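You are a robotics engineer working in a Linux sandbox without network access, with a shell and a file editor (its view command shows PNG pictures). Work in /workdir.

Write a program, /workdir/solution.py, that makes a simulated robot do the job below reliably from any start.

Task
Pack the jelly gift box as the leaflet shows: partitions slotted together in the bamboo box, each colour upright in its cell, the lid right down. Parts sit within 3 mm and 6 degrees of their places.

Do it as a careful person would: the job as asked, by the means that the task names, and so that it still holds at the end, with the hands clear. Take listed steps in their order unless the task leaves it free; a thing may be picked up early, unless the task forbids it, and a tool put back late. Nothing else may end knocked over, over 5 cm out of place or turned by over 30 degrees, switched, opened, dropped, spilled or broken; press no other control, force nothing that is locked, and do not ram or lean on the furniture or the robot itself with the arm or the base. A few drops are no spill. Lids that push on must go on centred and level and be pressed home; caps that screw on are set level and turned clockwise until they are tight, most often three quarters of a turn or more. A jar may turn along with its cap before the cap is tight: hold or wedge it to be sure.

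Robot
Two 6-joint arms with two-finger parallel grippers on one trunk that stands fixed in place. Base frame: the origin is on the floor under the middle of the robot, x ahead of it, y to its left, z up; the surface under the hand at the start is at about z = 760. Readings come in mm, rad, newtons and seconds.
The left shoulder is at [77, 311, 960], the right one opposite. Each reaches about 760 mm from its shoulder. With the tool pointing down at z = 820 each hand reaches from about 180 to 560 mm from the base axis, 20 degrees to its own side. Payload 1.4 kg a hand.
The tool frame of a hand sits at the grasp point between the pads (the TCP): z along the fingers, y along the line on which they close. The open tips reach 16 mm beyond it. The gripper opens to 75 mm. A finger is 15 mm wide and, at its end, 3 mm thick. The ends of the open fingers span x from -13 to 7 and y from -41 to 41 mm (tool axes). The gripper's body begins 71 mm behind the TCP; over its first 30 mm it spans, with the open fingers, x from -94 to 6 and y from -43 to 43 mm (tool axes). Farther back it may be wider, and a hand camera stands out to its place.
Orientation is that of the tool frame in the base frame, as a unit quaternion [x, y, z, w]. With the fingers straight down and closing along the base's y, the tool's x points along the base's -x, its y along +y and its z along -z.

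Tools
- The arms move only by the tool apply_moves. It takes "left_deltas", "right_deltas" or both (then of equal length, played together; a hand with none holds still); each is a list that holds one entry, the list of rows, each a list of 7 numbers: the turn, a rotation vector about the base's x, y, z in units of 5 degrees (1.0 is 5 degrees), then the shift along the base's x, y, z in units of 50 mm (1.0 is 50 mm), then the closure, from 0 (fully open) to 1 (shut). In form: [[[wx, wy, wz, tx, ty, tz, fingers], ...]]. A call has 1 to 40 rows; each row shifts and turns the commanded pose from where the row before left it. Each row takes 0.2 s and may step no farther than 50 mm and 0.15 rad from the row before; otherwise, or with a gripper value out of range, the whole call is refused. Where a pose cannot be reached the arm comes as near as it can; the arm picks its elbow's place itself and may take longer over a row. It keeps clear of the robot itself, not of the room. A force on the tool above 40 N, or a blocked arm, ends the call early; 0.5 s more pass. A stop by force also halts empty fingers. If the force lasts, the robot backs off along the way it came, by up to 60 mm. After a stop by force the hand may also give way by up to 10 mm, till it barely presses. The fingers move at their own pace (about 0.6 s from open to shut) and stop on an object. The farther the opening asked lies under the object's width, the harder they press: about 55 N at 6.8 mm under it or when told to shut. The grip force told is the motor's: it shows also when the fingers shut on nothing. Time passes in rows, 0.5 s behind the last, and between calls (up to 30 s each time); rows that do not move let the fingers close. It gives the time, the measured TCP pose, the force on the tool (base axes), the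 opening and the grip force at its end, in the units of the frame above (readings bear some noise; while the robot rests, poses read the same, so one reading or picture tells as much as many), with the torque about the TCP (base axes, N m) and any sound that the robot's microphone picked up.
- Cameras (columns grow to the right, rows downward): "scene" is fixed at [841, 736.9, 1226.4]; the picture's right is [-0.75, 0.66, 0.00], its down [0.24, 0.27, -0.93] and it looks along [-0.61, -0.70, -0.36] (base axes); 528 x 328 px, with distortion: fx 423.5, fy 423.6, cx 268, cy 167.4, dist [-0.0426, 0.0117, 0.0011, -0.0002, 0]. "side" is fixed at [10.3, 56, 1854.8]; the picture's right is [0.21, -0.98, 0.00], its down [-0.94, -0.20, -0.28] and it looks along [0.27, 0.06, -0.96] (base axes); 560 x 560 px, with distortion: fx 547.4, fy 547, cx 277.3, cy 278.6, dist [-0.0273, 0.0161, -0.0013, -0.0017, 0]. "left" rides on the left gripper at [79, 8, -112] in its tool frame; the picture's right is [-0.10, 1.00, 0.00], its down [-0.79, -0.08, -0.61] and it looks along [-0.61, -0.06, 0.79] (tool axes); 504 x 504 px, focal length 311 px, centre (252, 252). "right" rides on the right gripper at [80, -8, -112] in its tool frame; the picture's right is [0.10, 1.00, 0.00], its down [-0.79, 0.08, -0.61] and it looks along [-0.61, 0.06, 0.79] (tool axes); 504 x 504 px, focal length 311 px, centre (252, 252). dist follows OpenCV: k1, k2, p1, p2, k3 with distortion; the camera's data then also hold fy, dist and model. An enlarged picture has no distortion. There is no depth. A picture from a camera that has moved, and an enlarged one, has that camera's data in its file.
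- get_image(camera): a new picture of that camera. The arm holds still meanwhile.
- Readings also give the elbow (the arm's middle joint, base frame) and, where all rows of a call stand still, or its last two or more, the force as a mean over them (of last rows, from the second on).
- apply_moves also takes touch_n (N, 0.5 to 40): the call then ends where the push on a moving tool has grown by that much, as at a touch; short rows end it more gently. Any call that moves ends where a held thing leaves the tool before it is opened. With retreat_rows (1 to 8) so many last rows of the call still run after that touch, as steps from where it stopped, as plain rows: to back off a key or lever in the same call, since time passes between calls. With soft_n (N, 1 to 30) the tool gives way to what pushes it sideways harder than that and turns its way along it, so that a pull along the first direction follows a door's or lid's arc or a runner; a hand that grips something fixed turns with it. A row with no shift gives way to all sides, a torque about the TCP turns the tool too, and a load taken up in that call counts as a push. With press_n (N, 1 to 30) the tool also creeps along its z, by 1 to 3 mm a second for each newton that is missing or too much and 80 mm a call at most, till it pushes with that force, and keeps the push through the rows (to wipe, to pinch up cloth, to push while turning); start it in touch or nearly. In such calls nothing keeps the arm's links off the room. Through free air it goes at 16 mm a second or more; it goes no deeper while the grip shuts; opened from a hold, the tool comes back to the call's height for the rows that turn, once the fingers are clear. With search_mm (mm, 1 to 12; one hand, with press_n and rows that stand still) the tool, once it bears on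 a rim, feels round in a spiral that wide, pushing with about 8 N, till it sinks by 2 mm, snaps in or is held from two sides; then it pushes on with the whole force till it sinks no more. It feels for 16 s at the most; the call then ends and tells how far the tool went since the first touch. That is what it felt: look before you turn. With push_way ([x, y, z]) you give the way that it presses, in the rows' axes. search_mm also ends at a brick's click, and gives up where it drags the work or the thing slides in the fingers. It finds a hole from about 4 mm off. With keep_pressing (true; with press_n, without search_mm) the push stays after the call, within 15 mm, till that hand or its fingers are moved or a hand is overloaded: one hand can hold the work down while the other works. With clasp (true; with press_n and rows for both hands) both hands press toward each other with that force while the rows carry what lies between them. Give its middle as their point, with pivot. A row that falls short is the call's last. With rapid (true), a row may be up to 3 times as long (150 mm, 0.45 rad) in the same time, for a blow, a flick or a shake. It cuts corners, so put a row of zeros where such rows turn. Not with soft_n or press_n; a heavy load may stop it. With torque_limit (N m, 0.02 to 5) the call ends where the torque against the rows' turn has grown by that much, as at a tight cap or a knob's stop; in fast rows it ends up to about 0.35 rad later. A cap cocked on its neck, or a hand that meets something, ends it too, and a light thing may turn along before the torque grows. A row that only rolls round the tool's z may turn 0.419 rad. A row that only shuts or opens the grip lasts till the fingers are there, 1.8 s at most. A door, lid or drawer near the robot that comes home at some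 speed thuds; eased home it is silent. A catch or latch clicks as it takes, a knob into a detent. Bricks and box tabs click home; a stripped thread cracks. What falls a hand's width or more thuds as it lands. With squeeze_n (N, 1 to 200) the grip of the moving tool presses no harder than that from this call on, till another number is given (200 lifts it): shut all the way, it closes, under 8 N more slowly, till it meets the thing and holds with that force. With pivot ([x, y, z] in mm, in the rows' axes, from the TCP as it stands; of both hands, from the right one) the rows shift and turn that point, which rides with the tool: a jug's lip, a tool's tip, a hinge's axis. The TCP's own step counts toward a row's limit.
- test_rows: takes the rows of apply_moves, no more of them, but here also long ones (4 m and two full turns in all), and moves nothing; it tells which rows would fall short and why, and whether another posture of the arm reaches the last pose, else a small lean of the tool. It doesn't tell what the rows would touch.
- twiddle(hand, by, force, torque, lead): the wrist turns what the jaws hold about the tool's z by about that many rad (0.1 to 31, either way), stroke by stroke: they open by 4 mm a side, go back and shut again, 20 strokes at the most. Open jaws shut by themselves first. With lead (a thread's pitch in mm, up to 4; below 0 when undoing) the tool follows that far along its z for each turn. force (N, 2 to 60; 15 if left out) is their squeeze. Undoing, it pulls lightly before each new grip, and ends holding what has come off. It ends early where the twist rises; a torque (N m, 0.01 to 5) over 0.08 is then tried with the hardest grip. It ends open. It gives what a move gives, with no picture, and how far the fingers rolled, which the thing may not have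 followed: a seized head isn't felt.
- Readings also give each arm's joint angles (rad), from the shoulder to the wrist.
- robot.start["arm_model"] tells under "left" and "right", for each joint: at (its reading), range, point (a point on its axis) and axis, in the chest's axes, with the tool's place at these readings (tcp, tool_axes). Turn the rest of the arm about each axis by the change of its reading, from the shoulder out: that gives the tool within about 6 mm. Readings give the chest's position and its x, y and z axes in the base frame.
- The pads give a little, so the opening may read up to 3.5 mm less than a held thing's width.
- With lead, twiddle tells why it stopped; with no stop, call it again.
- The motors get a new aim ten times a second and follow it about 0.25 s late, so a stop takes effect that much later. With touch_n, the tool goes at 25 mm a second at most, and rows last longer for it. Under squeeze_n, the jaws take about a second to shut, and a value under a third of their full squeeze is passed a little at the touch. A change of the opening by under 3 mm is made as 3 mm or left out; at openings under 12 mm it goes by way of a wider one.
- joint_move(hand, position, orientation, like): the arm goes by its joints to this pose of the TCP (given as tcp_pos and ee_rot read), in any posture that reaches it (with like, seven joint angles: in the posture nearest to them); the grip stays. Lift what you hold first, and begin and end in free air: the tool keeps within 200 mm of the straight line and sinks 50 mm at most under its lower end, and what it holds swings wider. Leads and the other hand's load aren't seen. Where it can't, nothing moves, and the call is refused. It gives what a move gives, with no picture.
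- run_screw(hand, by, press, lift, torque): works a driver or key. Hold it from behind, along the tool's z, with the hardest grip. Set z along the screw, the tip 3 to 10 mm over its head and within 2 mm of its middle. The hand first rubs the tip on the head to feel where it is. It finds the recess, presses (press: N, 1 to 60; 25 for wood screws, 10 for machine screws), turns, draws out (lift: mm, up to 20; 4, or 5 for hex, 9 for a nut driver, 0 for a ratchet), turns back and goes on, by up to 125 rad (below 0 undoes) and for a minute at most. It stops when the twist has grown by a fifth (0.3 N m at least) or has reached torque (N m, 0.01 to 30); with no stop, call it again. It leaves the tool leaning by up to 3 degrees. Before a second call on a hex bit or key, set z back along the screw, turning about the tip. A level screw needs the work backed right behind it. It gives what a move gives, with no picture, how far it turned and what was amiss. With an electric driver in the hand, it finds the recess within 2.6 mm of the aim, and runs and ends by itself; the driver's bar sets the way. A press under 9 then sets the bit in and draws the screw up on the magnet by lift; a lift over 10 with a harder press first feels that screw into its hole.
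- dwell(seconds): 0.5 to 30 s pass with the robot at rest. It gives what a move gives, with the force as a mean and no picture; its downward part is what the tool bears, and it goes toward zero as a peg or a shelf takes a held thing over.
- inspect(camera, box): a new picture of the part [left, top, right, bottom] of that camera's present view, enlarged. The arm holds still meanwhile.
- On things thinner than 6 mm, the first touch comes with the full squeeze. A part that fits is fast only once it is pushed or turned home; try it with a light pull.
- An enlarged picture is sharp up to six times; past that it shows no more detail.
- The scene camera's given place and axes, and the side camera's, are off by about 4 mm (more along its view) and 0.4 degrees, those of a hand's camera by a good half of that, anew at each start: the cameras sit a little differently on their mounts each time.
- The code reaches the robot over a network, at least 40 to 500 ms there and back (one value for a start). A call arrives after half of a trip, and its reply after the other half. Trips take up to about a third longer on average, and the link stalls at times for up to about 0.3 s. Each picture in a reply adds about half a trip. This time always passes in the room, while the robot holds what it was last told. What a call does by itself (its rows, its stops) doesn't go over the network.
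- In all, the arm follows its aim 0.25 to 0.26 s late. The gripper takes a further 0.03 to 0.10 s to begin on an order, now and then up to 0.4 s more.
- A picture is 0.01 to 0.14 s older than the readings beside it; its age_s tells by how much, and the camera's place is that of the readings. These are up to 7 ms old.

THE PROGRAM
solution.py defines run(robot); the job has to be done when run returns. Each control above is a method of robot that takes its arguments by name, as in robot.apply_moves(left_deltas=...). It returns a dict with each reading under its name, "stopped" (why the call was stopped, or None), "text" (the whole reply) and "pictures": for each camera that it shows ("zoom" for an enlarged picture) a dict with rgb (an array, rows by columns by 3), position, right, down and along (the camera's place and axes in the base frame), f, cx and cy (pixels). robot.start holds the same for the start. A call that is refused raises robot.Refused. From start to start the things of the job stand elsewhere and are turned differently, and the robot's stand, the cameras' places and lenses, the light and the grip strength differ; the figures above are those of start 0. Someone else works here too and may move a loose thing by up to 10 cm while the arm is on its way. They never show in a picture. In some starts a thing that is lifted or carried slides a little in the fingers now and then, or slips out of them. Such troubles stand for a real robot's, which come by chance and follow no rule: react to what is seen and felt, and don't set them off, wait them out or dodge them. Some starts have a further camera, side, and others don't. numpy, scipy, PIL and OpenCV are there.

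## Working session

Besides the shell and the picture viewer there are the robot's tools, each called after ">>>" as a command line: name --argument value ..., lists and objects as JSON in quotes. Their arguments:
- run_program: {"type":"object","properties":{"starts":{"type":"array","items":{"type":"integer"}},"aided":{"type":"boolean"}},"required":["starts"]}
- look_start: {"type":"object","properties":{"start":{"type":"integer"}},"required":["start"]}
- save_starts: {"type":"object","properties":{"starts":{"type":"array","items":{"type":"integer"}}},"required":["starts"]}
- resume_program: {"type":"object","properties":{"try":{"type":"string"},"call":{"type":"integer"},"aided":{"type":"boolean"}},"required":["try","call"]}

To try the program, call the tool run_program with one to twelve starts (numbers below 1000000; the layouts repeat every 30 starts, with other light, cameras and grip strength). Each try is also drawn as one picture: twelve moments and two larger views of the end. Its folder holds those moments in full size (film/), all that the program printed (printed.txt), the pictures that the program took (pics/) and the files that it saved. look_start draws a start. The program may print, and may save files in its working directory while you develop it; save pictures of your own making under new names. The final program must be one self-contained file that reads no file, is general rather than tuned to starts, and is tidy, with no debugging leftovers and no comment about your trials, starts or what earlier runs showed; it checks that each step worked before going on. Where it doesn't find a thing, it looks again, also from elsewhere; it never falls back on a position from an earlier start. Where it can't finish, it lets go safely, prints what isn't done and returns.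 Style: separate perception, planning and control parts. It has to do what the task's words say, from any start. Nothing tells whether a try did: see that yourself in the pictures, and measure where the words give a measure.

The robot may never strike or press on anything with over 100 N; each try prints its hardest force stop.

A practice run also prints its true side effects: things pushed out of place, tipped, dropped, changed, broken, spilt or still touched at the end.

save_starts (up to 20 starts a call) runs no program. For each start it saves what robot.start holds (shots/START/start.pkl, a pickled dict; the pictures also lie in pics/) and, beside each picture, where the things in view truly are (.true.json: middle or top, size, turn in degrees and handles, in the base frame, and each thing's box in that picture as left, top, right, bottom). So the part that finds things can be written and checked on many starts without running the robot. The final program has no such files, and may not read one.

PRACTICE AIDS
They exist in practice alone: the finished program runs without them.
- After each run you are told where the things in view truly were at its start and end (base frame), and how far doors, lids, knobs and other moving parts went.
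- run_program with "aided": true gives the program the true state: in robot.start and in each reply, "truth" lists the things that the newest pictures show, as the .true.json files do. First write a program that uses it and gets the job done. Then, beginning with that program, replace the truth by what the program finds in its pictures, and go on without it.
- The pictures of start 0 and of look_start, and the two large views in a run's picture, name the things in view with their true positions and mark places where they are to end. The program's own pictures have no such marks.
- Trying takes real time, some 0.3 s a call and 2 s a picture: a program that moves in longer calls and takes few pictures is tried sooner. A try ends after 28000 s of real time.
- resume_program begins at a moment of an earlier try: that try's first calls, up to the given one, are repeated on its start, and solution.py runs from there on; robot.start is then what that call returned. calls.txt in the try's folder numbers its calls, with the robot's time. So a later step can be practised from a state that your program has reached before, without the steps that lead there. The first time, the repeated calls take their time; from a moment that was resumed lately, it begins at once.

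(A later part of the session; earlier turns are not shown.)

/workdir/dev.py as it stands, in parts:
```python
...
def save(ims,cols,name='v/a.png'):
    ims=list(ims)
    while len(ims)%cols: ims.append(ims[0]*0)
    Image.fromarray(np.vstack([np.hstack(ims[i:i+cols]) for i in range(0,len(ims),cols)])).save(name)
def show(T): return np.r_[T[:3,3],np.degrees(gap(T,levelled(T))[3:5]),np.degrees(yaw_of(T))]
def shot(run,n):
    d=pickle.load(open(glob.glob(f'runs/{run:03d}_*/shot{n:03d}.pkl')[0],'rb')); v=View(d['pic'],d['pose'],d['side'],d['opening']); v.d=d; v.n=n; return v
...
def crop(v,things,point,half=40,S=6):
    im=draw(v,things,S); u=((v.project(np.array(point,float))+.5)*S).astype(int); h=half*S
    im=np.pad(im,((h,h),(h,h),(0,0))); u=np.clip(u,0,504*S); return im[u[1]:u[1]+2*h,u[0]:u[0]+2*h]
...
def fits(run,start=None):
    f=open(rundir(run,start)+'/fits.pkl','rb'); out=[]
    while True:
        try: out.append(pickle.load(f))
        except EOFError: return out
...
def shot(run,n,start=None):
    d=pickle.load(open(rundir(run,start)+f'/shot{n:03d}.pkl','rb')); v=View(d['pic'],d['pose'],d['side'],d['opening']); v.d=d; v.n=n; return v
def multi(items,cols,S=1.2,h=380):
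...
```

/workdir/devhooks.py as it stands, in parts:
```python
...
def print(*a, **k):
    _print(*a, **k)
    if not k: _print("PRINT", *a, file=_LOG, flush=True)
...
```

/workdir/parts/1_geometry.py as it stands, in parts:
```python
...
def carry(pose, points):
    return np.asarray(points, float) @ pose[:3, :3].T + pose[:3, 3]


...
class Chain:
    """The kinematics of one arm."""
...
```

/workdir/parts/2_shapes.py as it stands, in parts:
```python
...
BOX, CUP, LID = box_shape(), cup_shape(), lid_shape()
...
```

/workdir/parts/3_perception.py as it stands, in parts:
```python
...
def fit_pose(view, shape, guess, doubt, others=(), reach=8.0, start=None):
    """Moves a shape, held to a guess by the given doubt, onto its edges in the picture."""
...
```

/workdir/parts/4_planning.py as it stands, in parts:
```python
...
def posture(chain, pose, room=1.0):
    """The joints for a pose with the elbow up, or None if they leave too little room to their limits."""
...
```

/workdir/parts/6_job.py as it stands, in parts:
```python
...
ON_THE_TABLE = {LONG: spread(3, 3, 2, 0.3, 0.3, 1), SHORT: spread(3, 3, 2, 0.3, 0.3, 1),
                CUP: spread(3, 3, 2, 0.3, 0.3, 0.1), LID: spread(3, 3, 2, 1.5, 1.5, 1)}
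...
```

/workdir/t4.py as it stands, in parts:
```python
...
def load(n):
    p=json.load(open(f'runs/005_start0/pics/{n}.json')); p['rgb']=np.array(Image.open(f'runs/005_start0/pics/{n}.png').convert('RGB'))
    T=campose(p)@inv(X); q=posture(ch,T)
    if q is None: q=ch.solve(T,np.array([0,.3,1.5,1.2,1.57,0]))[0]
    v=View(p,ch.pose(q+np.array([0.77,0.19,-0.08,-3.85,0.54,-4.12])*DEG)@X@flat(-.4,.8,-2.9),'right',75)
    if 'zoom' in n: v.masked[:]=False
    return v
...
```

View /workdir/v/a.png

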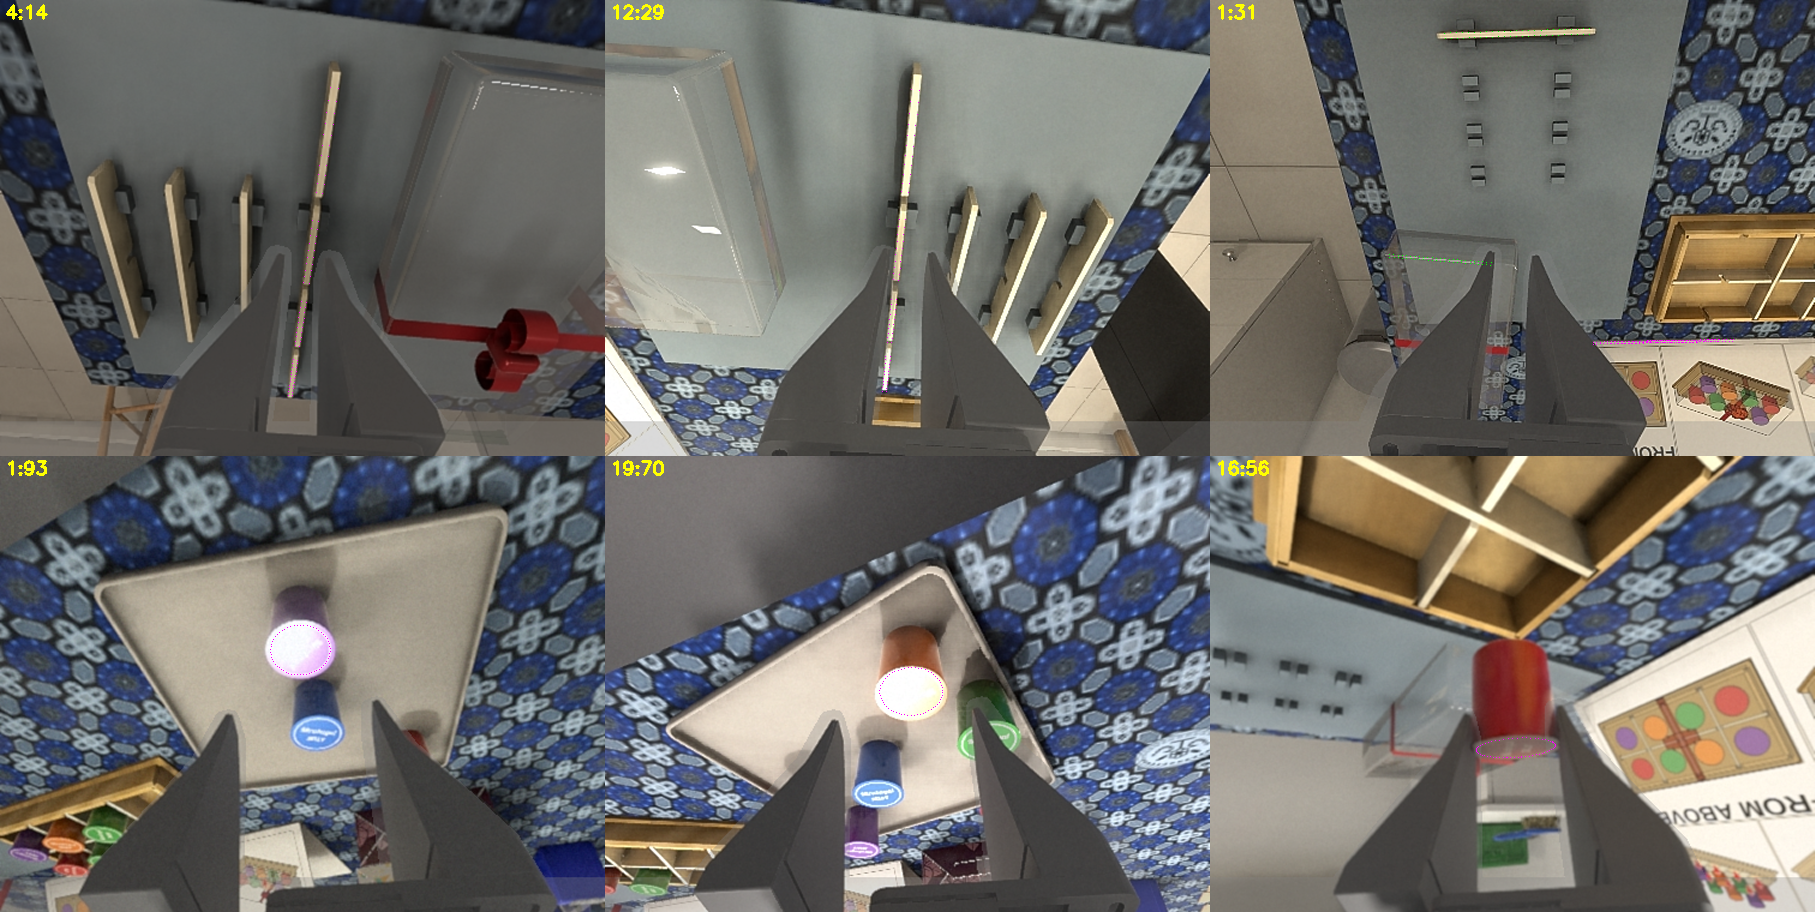

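```bash
cd /workdir && sed -n '/===== lid 0/,/===== lid 4/p' runs/022_start7/log.txt | cut -c1-130 | grep -v "^stroke\|BOX"; sed -n '/===== short partition 0/,/===== short partition 2/p' runs/022_start7/log.txt | cut -c1-130 | grep -v "^stroke" | head -24
```

```text
===== lid 0
    #126 LID [ 551.2 -232.2  764.2   -0.3    1.5  -92. ] 0.75 58 err [15.1 20.  -1.4] yaw 85.0 tilt 0
    #127 LID [ 551.2 -234.4  764.2    0.4    1.5  -92.2] 0.26 22 err [15.  17.4 -1.3] yaw 85.0 tilt 0
PRINT Trying again: the lid is not where it was
===== lid 1
    #129 LID [ 549.2 -230.3  763.5   -0.6    1.3  -91.8] 0.73 54 err [12.9 22.  -2. ] yaw 85.0 tilt 0
    #130 LID [ 548.5 -233.7  763.6   -0.6    1.3  -91.9] 0.29 24 err [12.2 18.6 -1.9] yaw 85.0 tilt 0
PRINT Trying again: the lid is not where it was
===== lid 2
    #132 LID [ 551.1 -230.1  763.3   -0.5    1.7  -91.7] 0.77 57 err [15.1 22.2 -2.3] yaw 85.0 tilt 0
    #133 LID [ 553.2 -230.1  763.4   -0.4    1.1  -92.2] 1.00 51 err [16.9 22.1 -2.1] yaw 85.0 tilt 0
at grip [ 1.1 -0.5  0.2] lean 0
gripped 46.8 [1.  0.  2.7]
    #134 LID [ 550.7 -229.7  788.4   -0.8    2.7  -92.1] 0.87 59 err [18.3 21.8 -2.1] yaw 85.0 tilt 1
held moved [-1.  -0.4 -0.5 -0.5 -0.   0.2]
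    #135 LID [373.   16.9 814.9  -0.4  -0.1 -88.2] 0.68 46 err [ 9.  18.1  0.4] yaw 89.0 tilt 1
held moved [-0.  -0.3 -0.3  0.9  0.   0.1]
line up 9.3 [-2.8 -6.5 50.2  0.2 -0.4  0.3]
    #136 LID [381.3  15.  793.7   0.1  -0.1 -88.5] 0.74 50 err [ 8.3 18.9  0.2] yaw 89.0 tilt 1
held moved [ 0.   0.  -0.4  0.3 -0.  -0. ]
line up 3.0 [ 0.   2.9 29.4  0.2  0.1 -0.2]
    #137 LID [378.1  16.  793.6   0.1  -0.4 -88.3] 0.62 43 err [ 7.8 19.   0.1] yaw 89.0 tilt 1
    #137 LID [378.8  16.1 792.9   0.1  -0.7 -88.4] 0.67 46 err [ 8.4 19.  -0.6] yaw 89.0 tilt 1
held moved [-0.1  0.7 -1.   0.8  0.  -0.1]
line up 1.3 [-1.2  0.4 28.4  0.8  0.1  0. ]
    #138 LID [378.8  15.  795.6   0.1   0.  -88. ] 0.70 48 err [ 7.9 18.9 -0.9] yaw 89.0 tilt 0
held moved [ 0.   0.1 -0.1 -0.1  0.   0. ]
line up 0.7 [ 0.   0.5 31.3  0.   0.1  0.4]
lowered [ 0.3 -0.7 -7.5  2.6  4.3  1.4] [-0.4 -0.9  5.3]
    #139 LID [380.1  14.  766.3  -0.6  -0.1 -88.6] 0.63 54 err [ 9.1 18.4  1.8] yaw 89.0 tilt 0
PRINT Trying again: the lid is not in the box
===== lid 3
PRINT Trying again: no lid was found within reach
===== lid 4
===== short partition 0
    #35 SHORT [ 408.5 -253.4  766.    -0.    -0.   -87.3] 0.76 50 err [14.5 16.6  0. ] yaw -90.0 tilt 0
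    #35 SHORT [ 374.9 -254.7  766.2   -0.    -0.   -87.3] 0.75 50 err [14.9 15.3  0.2] yaw -90.0 tilt 0
    #35 SHORT [ 341.4 -256.9  766.2   -0.    -0.   -87.3] 0.69 50 err [15.4 13.1  0.2] yaw -90.0 tilt 0
    #36 SHORT [ 376.4 -254.1  766.6   -0.     0.    92.7] 0.74 44 err [16.4 15.9  0.6] yaw -90.0 tilt 0
at grip [ 0.5 -0.9  0.1] lean 0
gripped 2.0 [ 0.4 -0.4  0.5]
    #37 SHORT [ 379.4 -254.8  800.    -0.1   -0.4   92.6] 0.81 26 err [17.3 15.2  1. ] yaw -90.0 tilt 1
held moved [-0.6  0.7 -0.1 -0.  -0.  -0.1]
    #38 SHORT [376.3  68.2 845.3  -0.4   5.3   1.7] 0.63 23 err [ 1.3 13.3 -5.7] yaw 179.0 tilt 4
    #38 SHORT [376.5  68.2 845.1  -0.4   5.    1.7] 0.63 23 err [ 1.5 13.3 -5.9] yaw 179.0 tilt 4
PRINT Trying again: the short partition is not seen in the hand
===== short partition 1
    #39 SHORT [377.8  69.8 852.1   1.1   3.8   1.6] 0.72 23 err [22.5 34.6 20. ] yaw 179.0 tilt 6
held moved [ 0.7  0.  -0.1 -0.  -0.   0. ]
    #39 BOX [376.6  23.6 758.5   0.1   0.1 -87.8] 0.14 24 err [ 8.6 27.6 -1. ] yaw -91.0 tilt 0
    #40 BOX [375.9  14.5 759.9  -0.2   0.4 -88.4] 0.97 190 err [ 8.  18.5  0.4] yaw -91.0 tilt 0
PRINT Trying again: the box was not where it had been
===== short partition 2
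===== short partition 0
    #45 SHORT [ 408.8 -254.   766.1   -0.    -0.   -87.3] 0.72 50 err [14.8 16.   0.1] yaw -90.0 tilt 0
    #45 SHORT [ 341.6 -257.9  766.2   -0.    -0.   -87.3] 0.74 50 err [15.6 12.1  0.2] yaw -90.0 tilt 0
    #46 SHORT [ 410.3 -253.2  766.4   -0.     0.    92.8] 0.80 43 err [16.3 16.8  0.4] yaw -90.0 tilt 0
at grip [-0.5 -0.8  1.1] lean 0
```

```bash
cd /workdir && python -c "
from dev import *
multi([(22,7,35),(22,7,38),(22,7,39),(22,7,127),(22,7,139),(22,5,141)],3)
for n in (38,39): 
    d=shot(22,n,7).d; print(show(d['tool']),d['time'],d['pic'].get('age_s'),[(t['name'],t['centre'],t['tilt']) for t in d['truth'] if 'short' in t['name']])
"
```

```text
[ 392.91   68.11  869.8   179.4     5.71 -178.17] None 0.033 [('short partition', [326.0, -270.0, 777.0], 0), ('short partition', [376.0, 55.0, 862.0], 4), ('short partition', [394.0, -270.0, 777.0], 0)]
[ 393.84   69.03  876.99 -178.19   -4.49 -178.6 ] None 0.049 [('short partition', [326.0, -270.0, 777.0], 0), ('short partition', [356.0, 35.0, 843.0], 6), ('short partition', [394.0, -270.0, 777.0], 0)]
```

View /workdir/v/a.png

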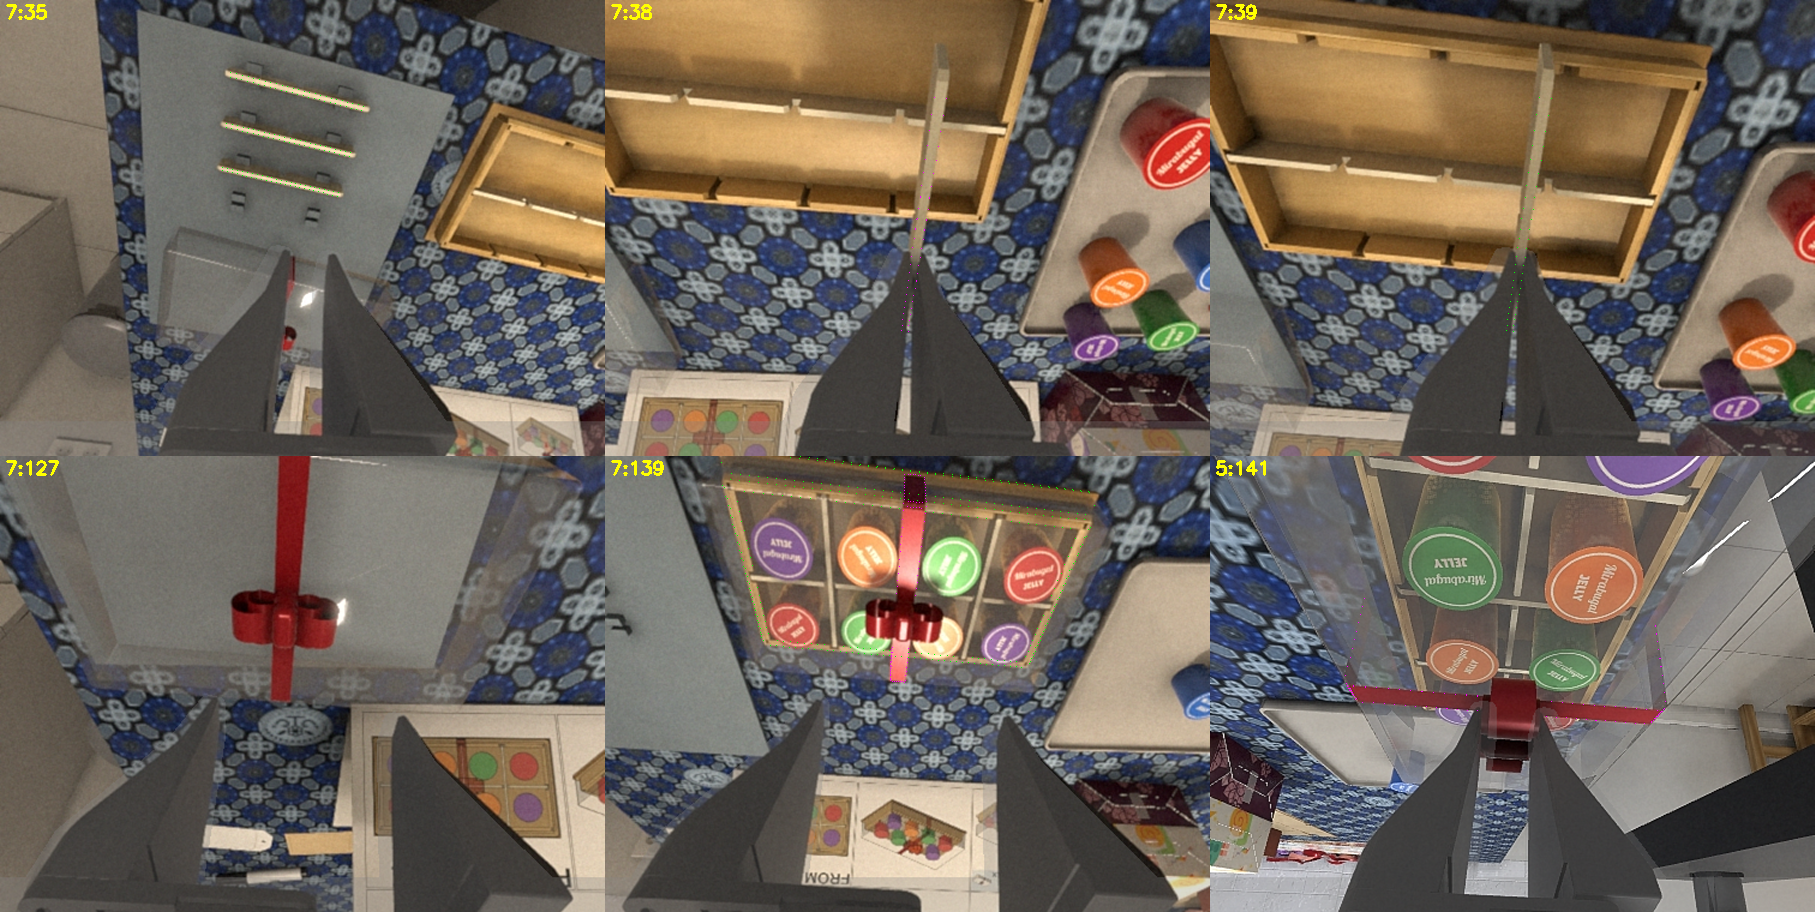

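```bash
cd /workdir && cat > t7.py <<'E'
from dev import *
st=pickle.load(open('shots/7/start.pkl','rb')); c=Chain(st,'right')
for n in (37,38,39,40):
    d=shot(22,n,7).d; print(n,d['pic']['position'],d['pose'][:3,3],posture(c,d['tool'],0))
v=shot(22,127,7); f=[f for f in fits(22,7) if f[0]==127][0]
print(show(f[3]),show(f[2]))
for reach in (12,24):
    r=fit_pose(v,LID,f[3],ON_THE_TABLE[LID],(),reach); print(show(r.pose),r.support)
save([crop(v,[(LID,f[3])],carry(f[2],[0,40,45]),70,4),crop(v,[(LID,f[2])],carry(f[2],[0,40,45]),70,4),crop(v,[(LID,f[2])],carry(f[2],[0,-40,45]),70,4)],3)
E
python t7.py; sed -n '/===== short partition 0/,/===== short partition 2/p' runs/022_start7/log.txt | grep -n "stroke\|SHORT \[" | head -3; awk 'NR>88 && NR<104' runs/022_start7/calls.txt | cut -c1-200
```

```text
37 [ 382.6 -353.3  922.8] [ 391.84 -338.07  918.47] [ 0.22  0.35  2.04  0.72  1.37 -1.4 ]
38 [305.6  36.5 980.6] [303.12  57.01 971.04] [0.8  1.14 0.5  1.42 1.65 0.77]
39 [303.5  34.9 984.4] [301.36  55.62 975.48] [0.8  1.06 0.63 1.34 1.65 0.77]
40 [ 287.5 -109.1 1083.8] [ 286.69  -87.68 1073.07] [0.78 0.57 1.1  1.32 1.59 0.  ]
[ 551.21 -232.19  764.15   -0.3     1.46  -92.03] [ 551.18 -234.4   764.17    0.38    1.48  -92.17]
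[ 551.18 -234.4   764.17    0.38    1.48  -92.17] 0.25882352941176473
[ 551.03 -234.41  764.17    0.38    1.47  -92.18] 0.25882352941176473
2:    #35 SHORT [ 408.5 -253.4  766.    -0.    -0.   -87.3] 0.76 50 err [14.5 16.6  0. ] yaw -90.0 tilt 0
3:    #35 SHORT [ 374.9 -254.7  766.2   -0.    -0.   -87.3] 0.75 50 err [14.9 15.3  0.2] yaw -90.0 tilt 0
4:    #35 SHORT [ 341.4 -256.9  766.2   -0.    -0.   -87.3] 0.69 50 err [15.4 13.1  0.2] yaw -90.0 tilt 0
89 206.9 s apply_moves
90 209.4 s apply_moves
91 209.4 s get_image
92 211.8 s apply_moves
93 214.3 s apply_moves
94 214.4 s get_image
95 216.1 s apply_moves
96 217.5 s apply_moves
97 219.7 s apply_moves
98 222.2 s apply_moves
99 223.1 s apply_moves
100 224.3 s apply_moves
101 226.8 s apply_moves
102 232.0 s apply_moves
103 232.1 s get_image
```

View /workdir/v/a.png

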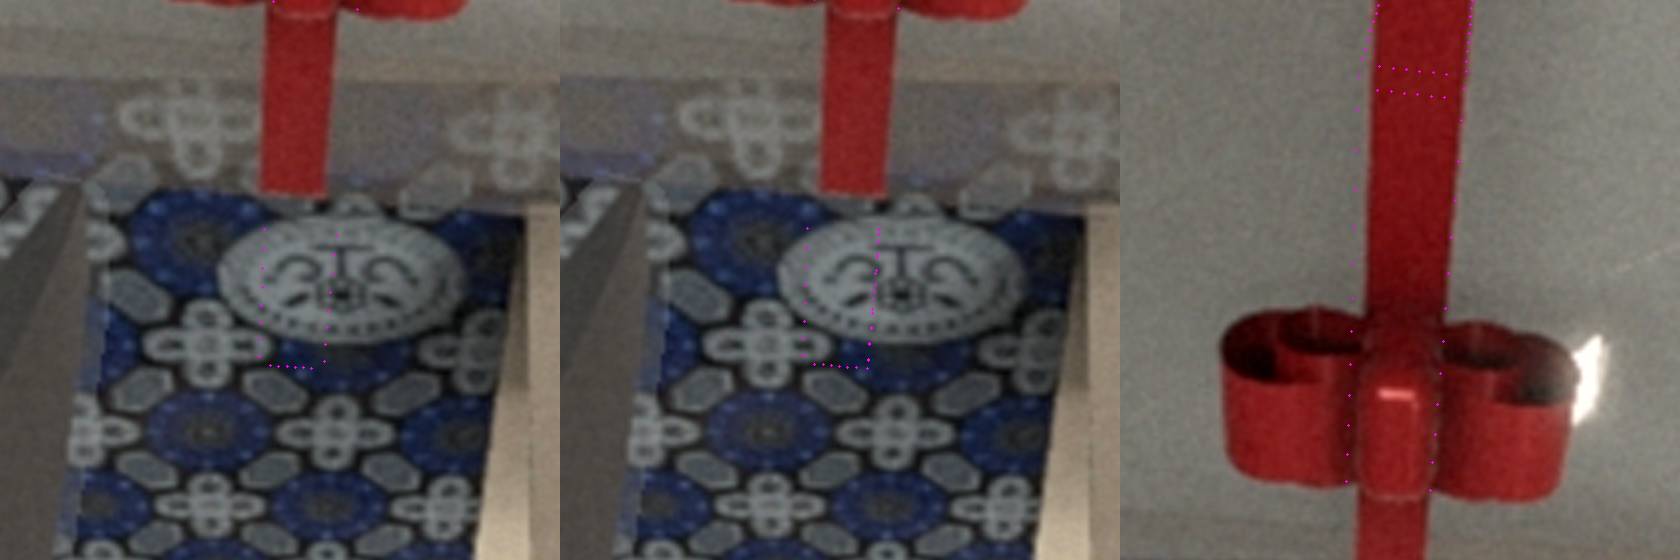

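```bash
cd /workdir && ls && wc -l parts/* && cat parts/1_geometry.py parts/2_shapes.py
```

```text
an1.py
an2.py
an3.py
an4.py
an5.py
an6.py
an7.py
an8.py
an9.py
arm0.py
body.pkl
build.py
dev.py
devhooks.py
e1.py
ed.py
exp2.py
exp3.py
exp4.py
fit7.pkl
g1.py
g2.py
g3.py
kin.py
m.py
mont.py
parts
pics
reach.py
rep.py
runs
sh.py
shots
solution.py
start0
t1.py
t2.py
t3.py
t4.py
t5.py
t6.py
t7.py
v
vis0.py
  135 parts/1_geometry.py
  152 parts/2_shapes.py
  356 parts/3_perception.py
  193 parts/4_planning.py
  167 parts/5_control.py
  378 parts/6_job.py
 1381 total
"""Packs the jelly gift box: partitions, then cups by colour, then the lid.

Lengths are in mm and angles in radians, unless a name says degrees. A pose is a 4x4 matrix.
The parts of this file: geometry, shapes, perception, planning, control, and the job itself.
"""
from dataclasses import dataclass

import cv2
import numpy as np
from numpy.linalg import inv, norm
from scipy.optimize import least_squares
from scipy.spatial import ConvexHull
from scipy.spatial.transform import Rotation

DEG = np.pi / 180
TABLE = 760.0


class Trouble(Exception):
    """A step did not come out as planned."""


# ======================================================================================
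# Geometry
# ======================================================================================

def frame(rotation=np.eye(3), origin=(0, 0, 0)):
    pose = np.eye(4)
    pose[:3, :3], pose[:3, 3] = rotation, origin
    return pose


def turn(vector):
    return cv2.Rodrigues(np.asarray(vector, float))[0]


def flat(x, y, z, yaw=0.0):
    """A pose that is turned about the vertical only."""
    return frame(turn([0, 0, yaw]), (x, y, z))


def nudge(step):
    """The pose of a shift (first three numbers) and a rotation vector (last three)."""
    return frame(turn(step[3:]), step[:3])


def raised(pose, height):
    return flat(0, 0, height) @ pose


def at_height(pose, z):
    return raised(pose, z - pose[2, 3])


def carry(pose, points):
    return np.asarray(points, float) @ pose[:3, :3].T + pose[:3, 3]


def gap(goal, start):
    """The shift and the rotation vector that lead from start to goal, in their common frame."""
    rotation = cv2.Rodrigues(goal[:3, :3] @ start[:3, :3].T)[0].ravel()
    return np.concatenate([goal[:3, 3] - start[:3, 3], rotation])


def between(start, goal, part):
    step = gap(goal, start) * part
    return frame(turn(step[3:]) @ start[:3, :3], start[:3, 3] + step[:3])


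def wrap(angle, period=2 * np.pi):
    return (angle + period / 2) % period - period / 2


def yaw_of(pose):
    return np.arctan2(pose[1, 0], pose[0, 0])


def tilt_of(pose):
    return np.arccos(np.clip(pose[2, 2], -1, 1))


def levelled(pose):
    return flat(*pose[:3, 3], yaw_of(pose))


def unit(vectors):
    return vectors / (norm(vectors, axis=-1, keepdims=True) + 1e-12)


def hand_pose(point, yaw=0.0, pitch=0.0):
    """Fingers down. At yaw 0 they close along y, with the camera on the -x side; a positive
    pitch swings their tips away from that side."""
    return frame(turn([0, 0, yaw]) @ turn([0, np.pi - pitch, 0]), point)


class Chain:
    """The kinematics of one arm."""

    JOINTS = [0, 1, 3, 4, 5, 6]

    def __init__(self, start, side):
        model, chest = start["arm_model"][side], np.array(start["chest position"])
        self.zero = np.array(model["at"])[self.JOINTS]
        self.limits = np.array(model["range"])[self.JOINTS]
        self.points = np.array(model["point"])[self.JOINTS] + chest
        self.axes = unit(np.array(model["axis"])[self.JOINTS])
        axes = Rotation.from_matrix(np.array(model["tool_axes"]).T).as_matrix()
        self.tool = frame(axes, model["tcp"] + chest)

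    def links(self, joints):
        """The tool's pose, and each joint's axis and a point on it."""
        rotation, shift, axes, points = np.eye(3), np.zeros(3), [], []
        for axis, point, angle in zip(self.axes, self.points, joints - self.zero):
            axes.append(rotation @ axis)
            points.append(rotation @ point + shift)
            rotation = rotation @ turn(axis * angle)
            shift = points[-1] - rotation @ point
        return frame(rotation, shift) @ self.tool, np.array(axes), np.array(points)

    def pose(self, joints):
        return self.links(joints)[0]

    def solve(self, goal, joints):
        """The joints for a pose, searched from the given ones, and how far they miss it."""
        scale = np.array([1, 1, 1, 200, 200, 200.0])
        for _ in range(25):
            pose, axes, points = self.links(joints)
            error = gap(goal, pose) * scale
            miss = norm(error)
            if miss < 0.01:
                break
            slope = np.c_[np.cross(axes, pose[:3, 3] - points), axes] * scale
            step = np.linalg.solve(slope @ slope.T + (0.01 + 2 * miss) * np.eye(6), slope @ error)
            joints = np.clip(joints + step * min(1, 0.4 / np.abs(step).max()), *self.limits.T)
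        return joints, miss


# ======================================================================================
# Shapes: what the things look like. Each has its origin in the middle of its foot.
# ======================================================================================

FLOOR = 5.0             # the box's floor, over its foot
RIM = 27.0
PITCH = 52.0            # from cell to cell
CUP_HEIGHT = 38.0
STRIP_HEIGHT = 22.0
LID_HEIGHT = 45.3
BOARD = TABLE + 6
TRAY = TABLE + 4

# How an edge shows: only against the background; also as a crease; as the border of a
# coloured face; as a thin bright line.
OUTLINE, CREASE, BORDER, LINE = range(4)


def block(x, y, z):
    return np.array([[a, b, c] for a in x for b in y for c in z], float)


def circle(radius, z, count):
    angle = np.arange(count) * 2 * np.pi / count
    return np.c_[radius * np.cos(angle), radius * np.sin(angle), np.full(count, z)]


def segment(kind, start, end, inward=(0, 0, 0), spacing=4.0):
    """Samples of a straight edge, as rows of kind, point, direction and the face's side."""
    start, end = np.array(start, float), np.array(end, float)
    count = max(1, int(norm(end - start) / spacing))
    return [np.r_[kind, start + (end - start) * (i + 0.5) / count, unit(end - start), inward]
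            for i in range(count)]


def hoop(kind, radius, z, count):
    return [np.r_[kind, p, -p[1] / radius, p[0] / radius, 0, 0, 0, 0] for p in circle(radius, z, count)]


class Shape:
    """Convex solids that hide what is behind them, and edges to look for in a picture."""

    def __init__(self, solids, edges, outline=None, face=None):
        self.outline, self.face = outline, face
        self.corners = np.vstack(solids)
        planes = [np.unique(ConvexHull(solid).equations.round(5), axis=0) for solid in solids]
        most = max(map(len, planes))
        self.planes = np.array([np.resize(p, (most, 4)) for p in planes])
        edges = np.array(edges)
        self.kind, self.points, self.along, self.inward = edges[:, 0], edges[:, 1:4], edges[:, 4:7], edges[:, 7:]

    def hides(self, eye, points, grown=-0.02):
        """Which points are out of the eye's sight (all in this shape's frame)."""
        normals = self.planes[..., :3].reshape(-1, 3).T
        size = (len(points),) + self.planes.shape[:2]
        room = grown - self.planes[..., 3] - (points @ normals).reshape(size)
        rate = (unit(eye - points) @ normals).reshape(size)
        rate[np.abs(rate) < 1e-9] = 1e-9
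        enter = np.where(rate < 0, room / rate, 0.3).max(2)
        leave = np.where(rate > 0, room / rate, 1e9).min(2)
        return (np.maximum(enter, 0.3) < leave).any(1)


def box_shape():
    """A flange, four walls, and liners that leave grooves between them."""
    flange, outer, inner = (115, 63), (109.6, 57.6), (102.5, 50.5)
    solids, edges = [block((-115, 115), (-63, 63), (2.3, 4.7))], []
    for axis, grooves in ((0, [-PITCH, 0, PITCH]), (1, [0])):
        for sign in (1, -1):
            def at(along, out, z):
                return [along, sign * out, z] if axis == 0 else [sign * out, along, z]

            wall, face = outer[1 - axis], inner[1 - axis]
            profile = [(face + 3.2, 5.4), (wall, 5.4), (wall, 24.1), (wall - 2, RIM), (face + 3.2, RIM)]
            solids.append([at(a, out, z) for a in (1 - outer[axis], outer[axis] - 1) for out, z in profile])
            for size, inset, z in ((flange, 0, 4.7), (flange, 0, 2.3), (outer, 0, 24.1), (outer, 2, RIM)):
                half, out = size[axis] - 4, size[1 - axis] - inset
                edges += segment(OUTLINE, at(-half, out, z), at(half, out, z), spacing=5)
            cuts = [-inner[axis] - 2] + grooves + [inner[axis] + 2]
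            for left, right in zip(cuts, cuts[1:]):
                a, b = left + 2, right - 2
                bevel_a, bevel_b = 2 * (left in grooves), 2 * (right in grooves)
                profile = [(a, 5.4), (b, 5.4), (b, RIM - bevel_b), (b - bevel_b, RIM),
                           (a + bevel_a, RIM), (a, RIM - bevel_a)]
                solids.append([at(u, out, z) for out in (face, face + 3.2) for u, z in profile])
                edges += segment(CREASE, at(a + 3, face, RIM), at(b - 3, face, RIM), spacing=5)
    return Shape([np.array(s, float) for s in solids], edges, outline="wood")


def strip_shape(length, slots):
    """A partition. Its top face, broken by the slots that open upward, is the brightest part."""
    half, top, low = length / 2, STRIP_HEIGHT, 10.7
    solids, edges = [block((-half, half), (-1.5, 1.5), (0, low))], []
    cuts = [-half - 2] + slots + [half + 2]
    for left, right in zip(cuts, cuts[1:]):
        a, b = left + 2, right - 2
        profile = [(a, low if left in slots else 0), (a, top - (3 if left in slots else 2)), (a + 2, top),
                   (b - 2, top), (b, top - (3 if right in slots else 2)), (b, low if right in slots else 0)]
        solids.append(np.array([[x, y, z] for x, z in profile for y in (-1.5, 1.5)]))
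        for side in (-1, 1):
            edges += segment(BORDER, (a + 3, 1.5 * side, top), (b - 3, 1.5 * side, top), (0, -side, 0))
    return Shape(solids, edges, face="pale")


def cup_shape():
    solids = [np.vstack([circle(14.5, 0, 16), circle(16, 36, 16)]),
              np.vstack([circle(17.5, 36.5, 16), circle(17.5, CUP_HEIGHT, 16)])]
    return Shape(solids, hoop(LINE, 15.3, CUP_HEIGHT, 60), face="white")


def lid_shape():
    """The lid is clear: only its ribbon and its bow show, and hide what is behind them."""
    solids, edges = [block((-24, 24), (-10, 10), (LID_HEIGHT, 67))], []
    for end in (-1, 1):
        profile = [(10 * end, LID_HEIGHT), (60.5 * end, LID_HEIGHT), (62.3 * end, LID_HEIGHT - 2), (62.3 * end, 1)]
        for a, b in zip(profile, profile[1:]):
            solids.append(np.array([[x, y - end * t, z - t / 2] for x in (-5.9, 5.9) for y, z in (a, b)
                                    for t in (0, 0.3)]))
            edges += segment(OUTLINE, (-4.5, *b), (4.5, *b), spacing=1.5)
            for x in (-5.9, 5.9):
                edges += segment(OUTLINE, (x, *a), (x, *b))
    return Shape(solids, edges, outline="red")


BOX, CUP, LID = box_shape(), cup_shape(), lid_shape()
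LONG, SHORT = strip_shape(211, [-PITCH, 0, PITCH]), strip_shape(107, [])


@dataclass(eq=False)
class Thing:
    name: str
    shape: Shape
    pose: np.ndarray = None     # where it was last seen
    seat: np.ndarray = None     # where it belongs, in the box's frame
    colour: str = None
    stop: np.ndarray = None     # where in the box it is, or is being taken to

    def covers(self, point, margin):
        """Whether a point lies over this thing's footprint."""
        return (np.abs(carry(inv(self.pose), point)[:2]) < self.shape.corners[:, :2].max(0) + margin).all()


def packing_list():
    """The leaflet's steps. Seen from above, the box's x runs along its rows from left to right."""
    rows = {PITCH / 2: ("purple", "orange", "green", "red"), -PITCH / 2: ("red", "green", "orange", "purple")}
    parts = [Thing("long partition", LONG, seat=flat(0, 0, FLOOR))]
    parts += [Thing("short partition", SHORT, seat=flat(x, 0, FLOOR, np.pi / 2)) for x in (-PITCH, 0, PITCH)]
    parts += [Thing(row[i] + " cup", CUP, seat=flat((i - 1.5) * PITCH, y, FLOOR), colour=row[i])
              for i in (3, 2, 1, 0) for y, row in rows.items()]
    return parts + [Thing("lid", LID, seat=flat(0, 0, FLOOR))]
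```

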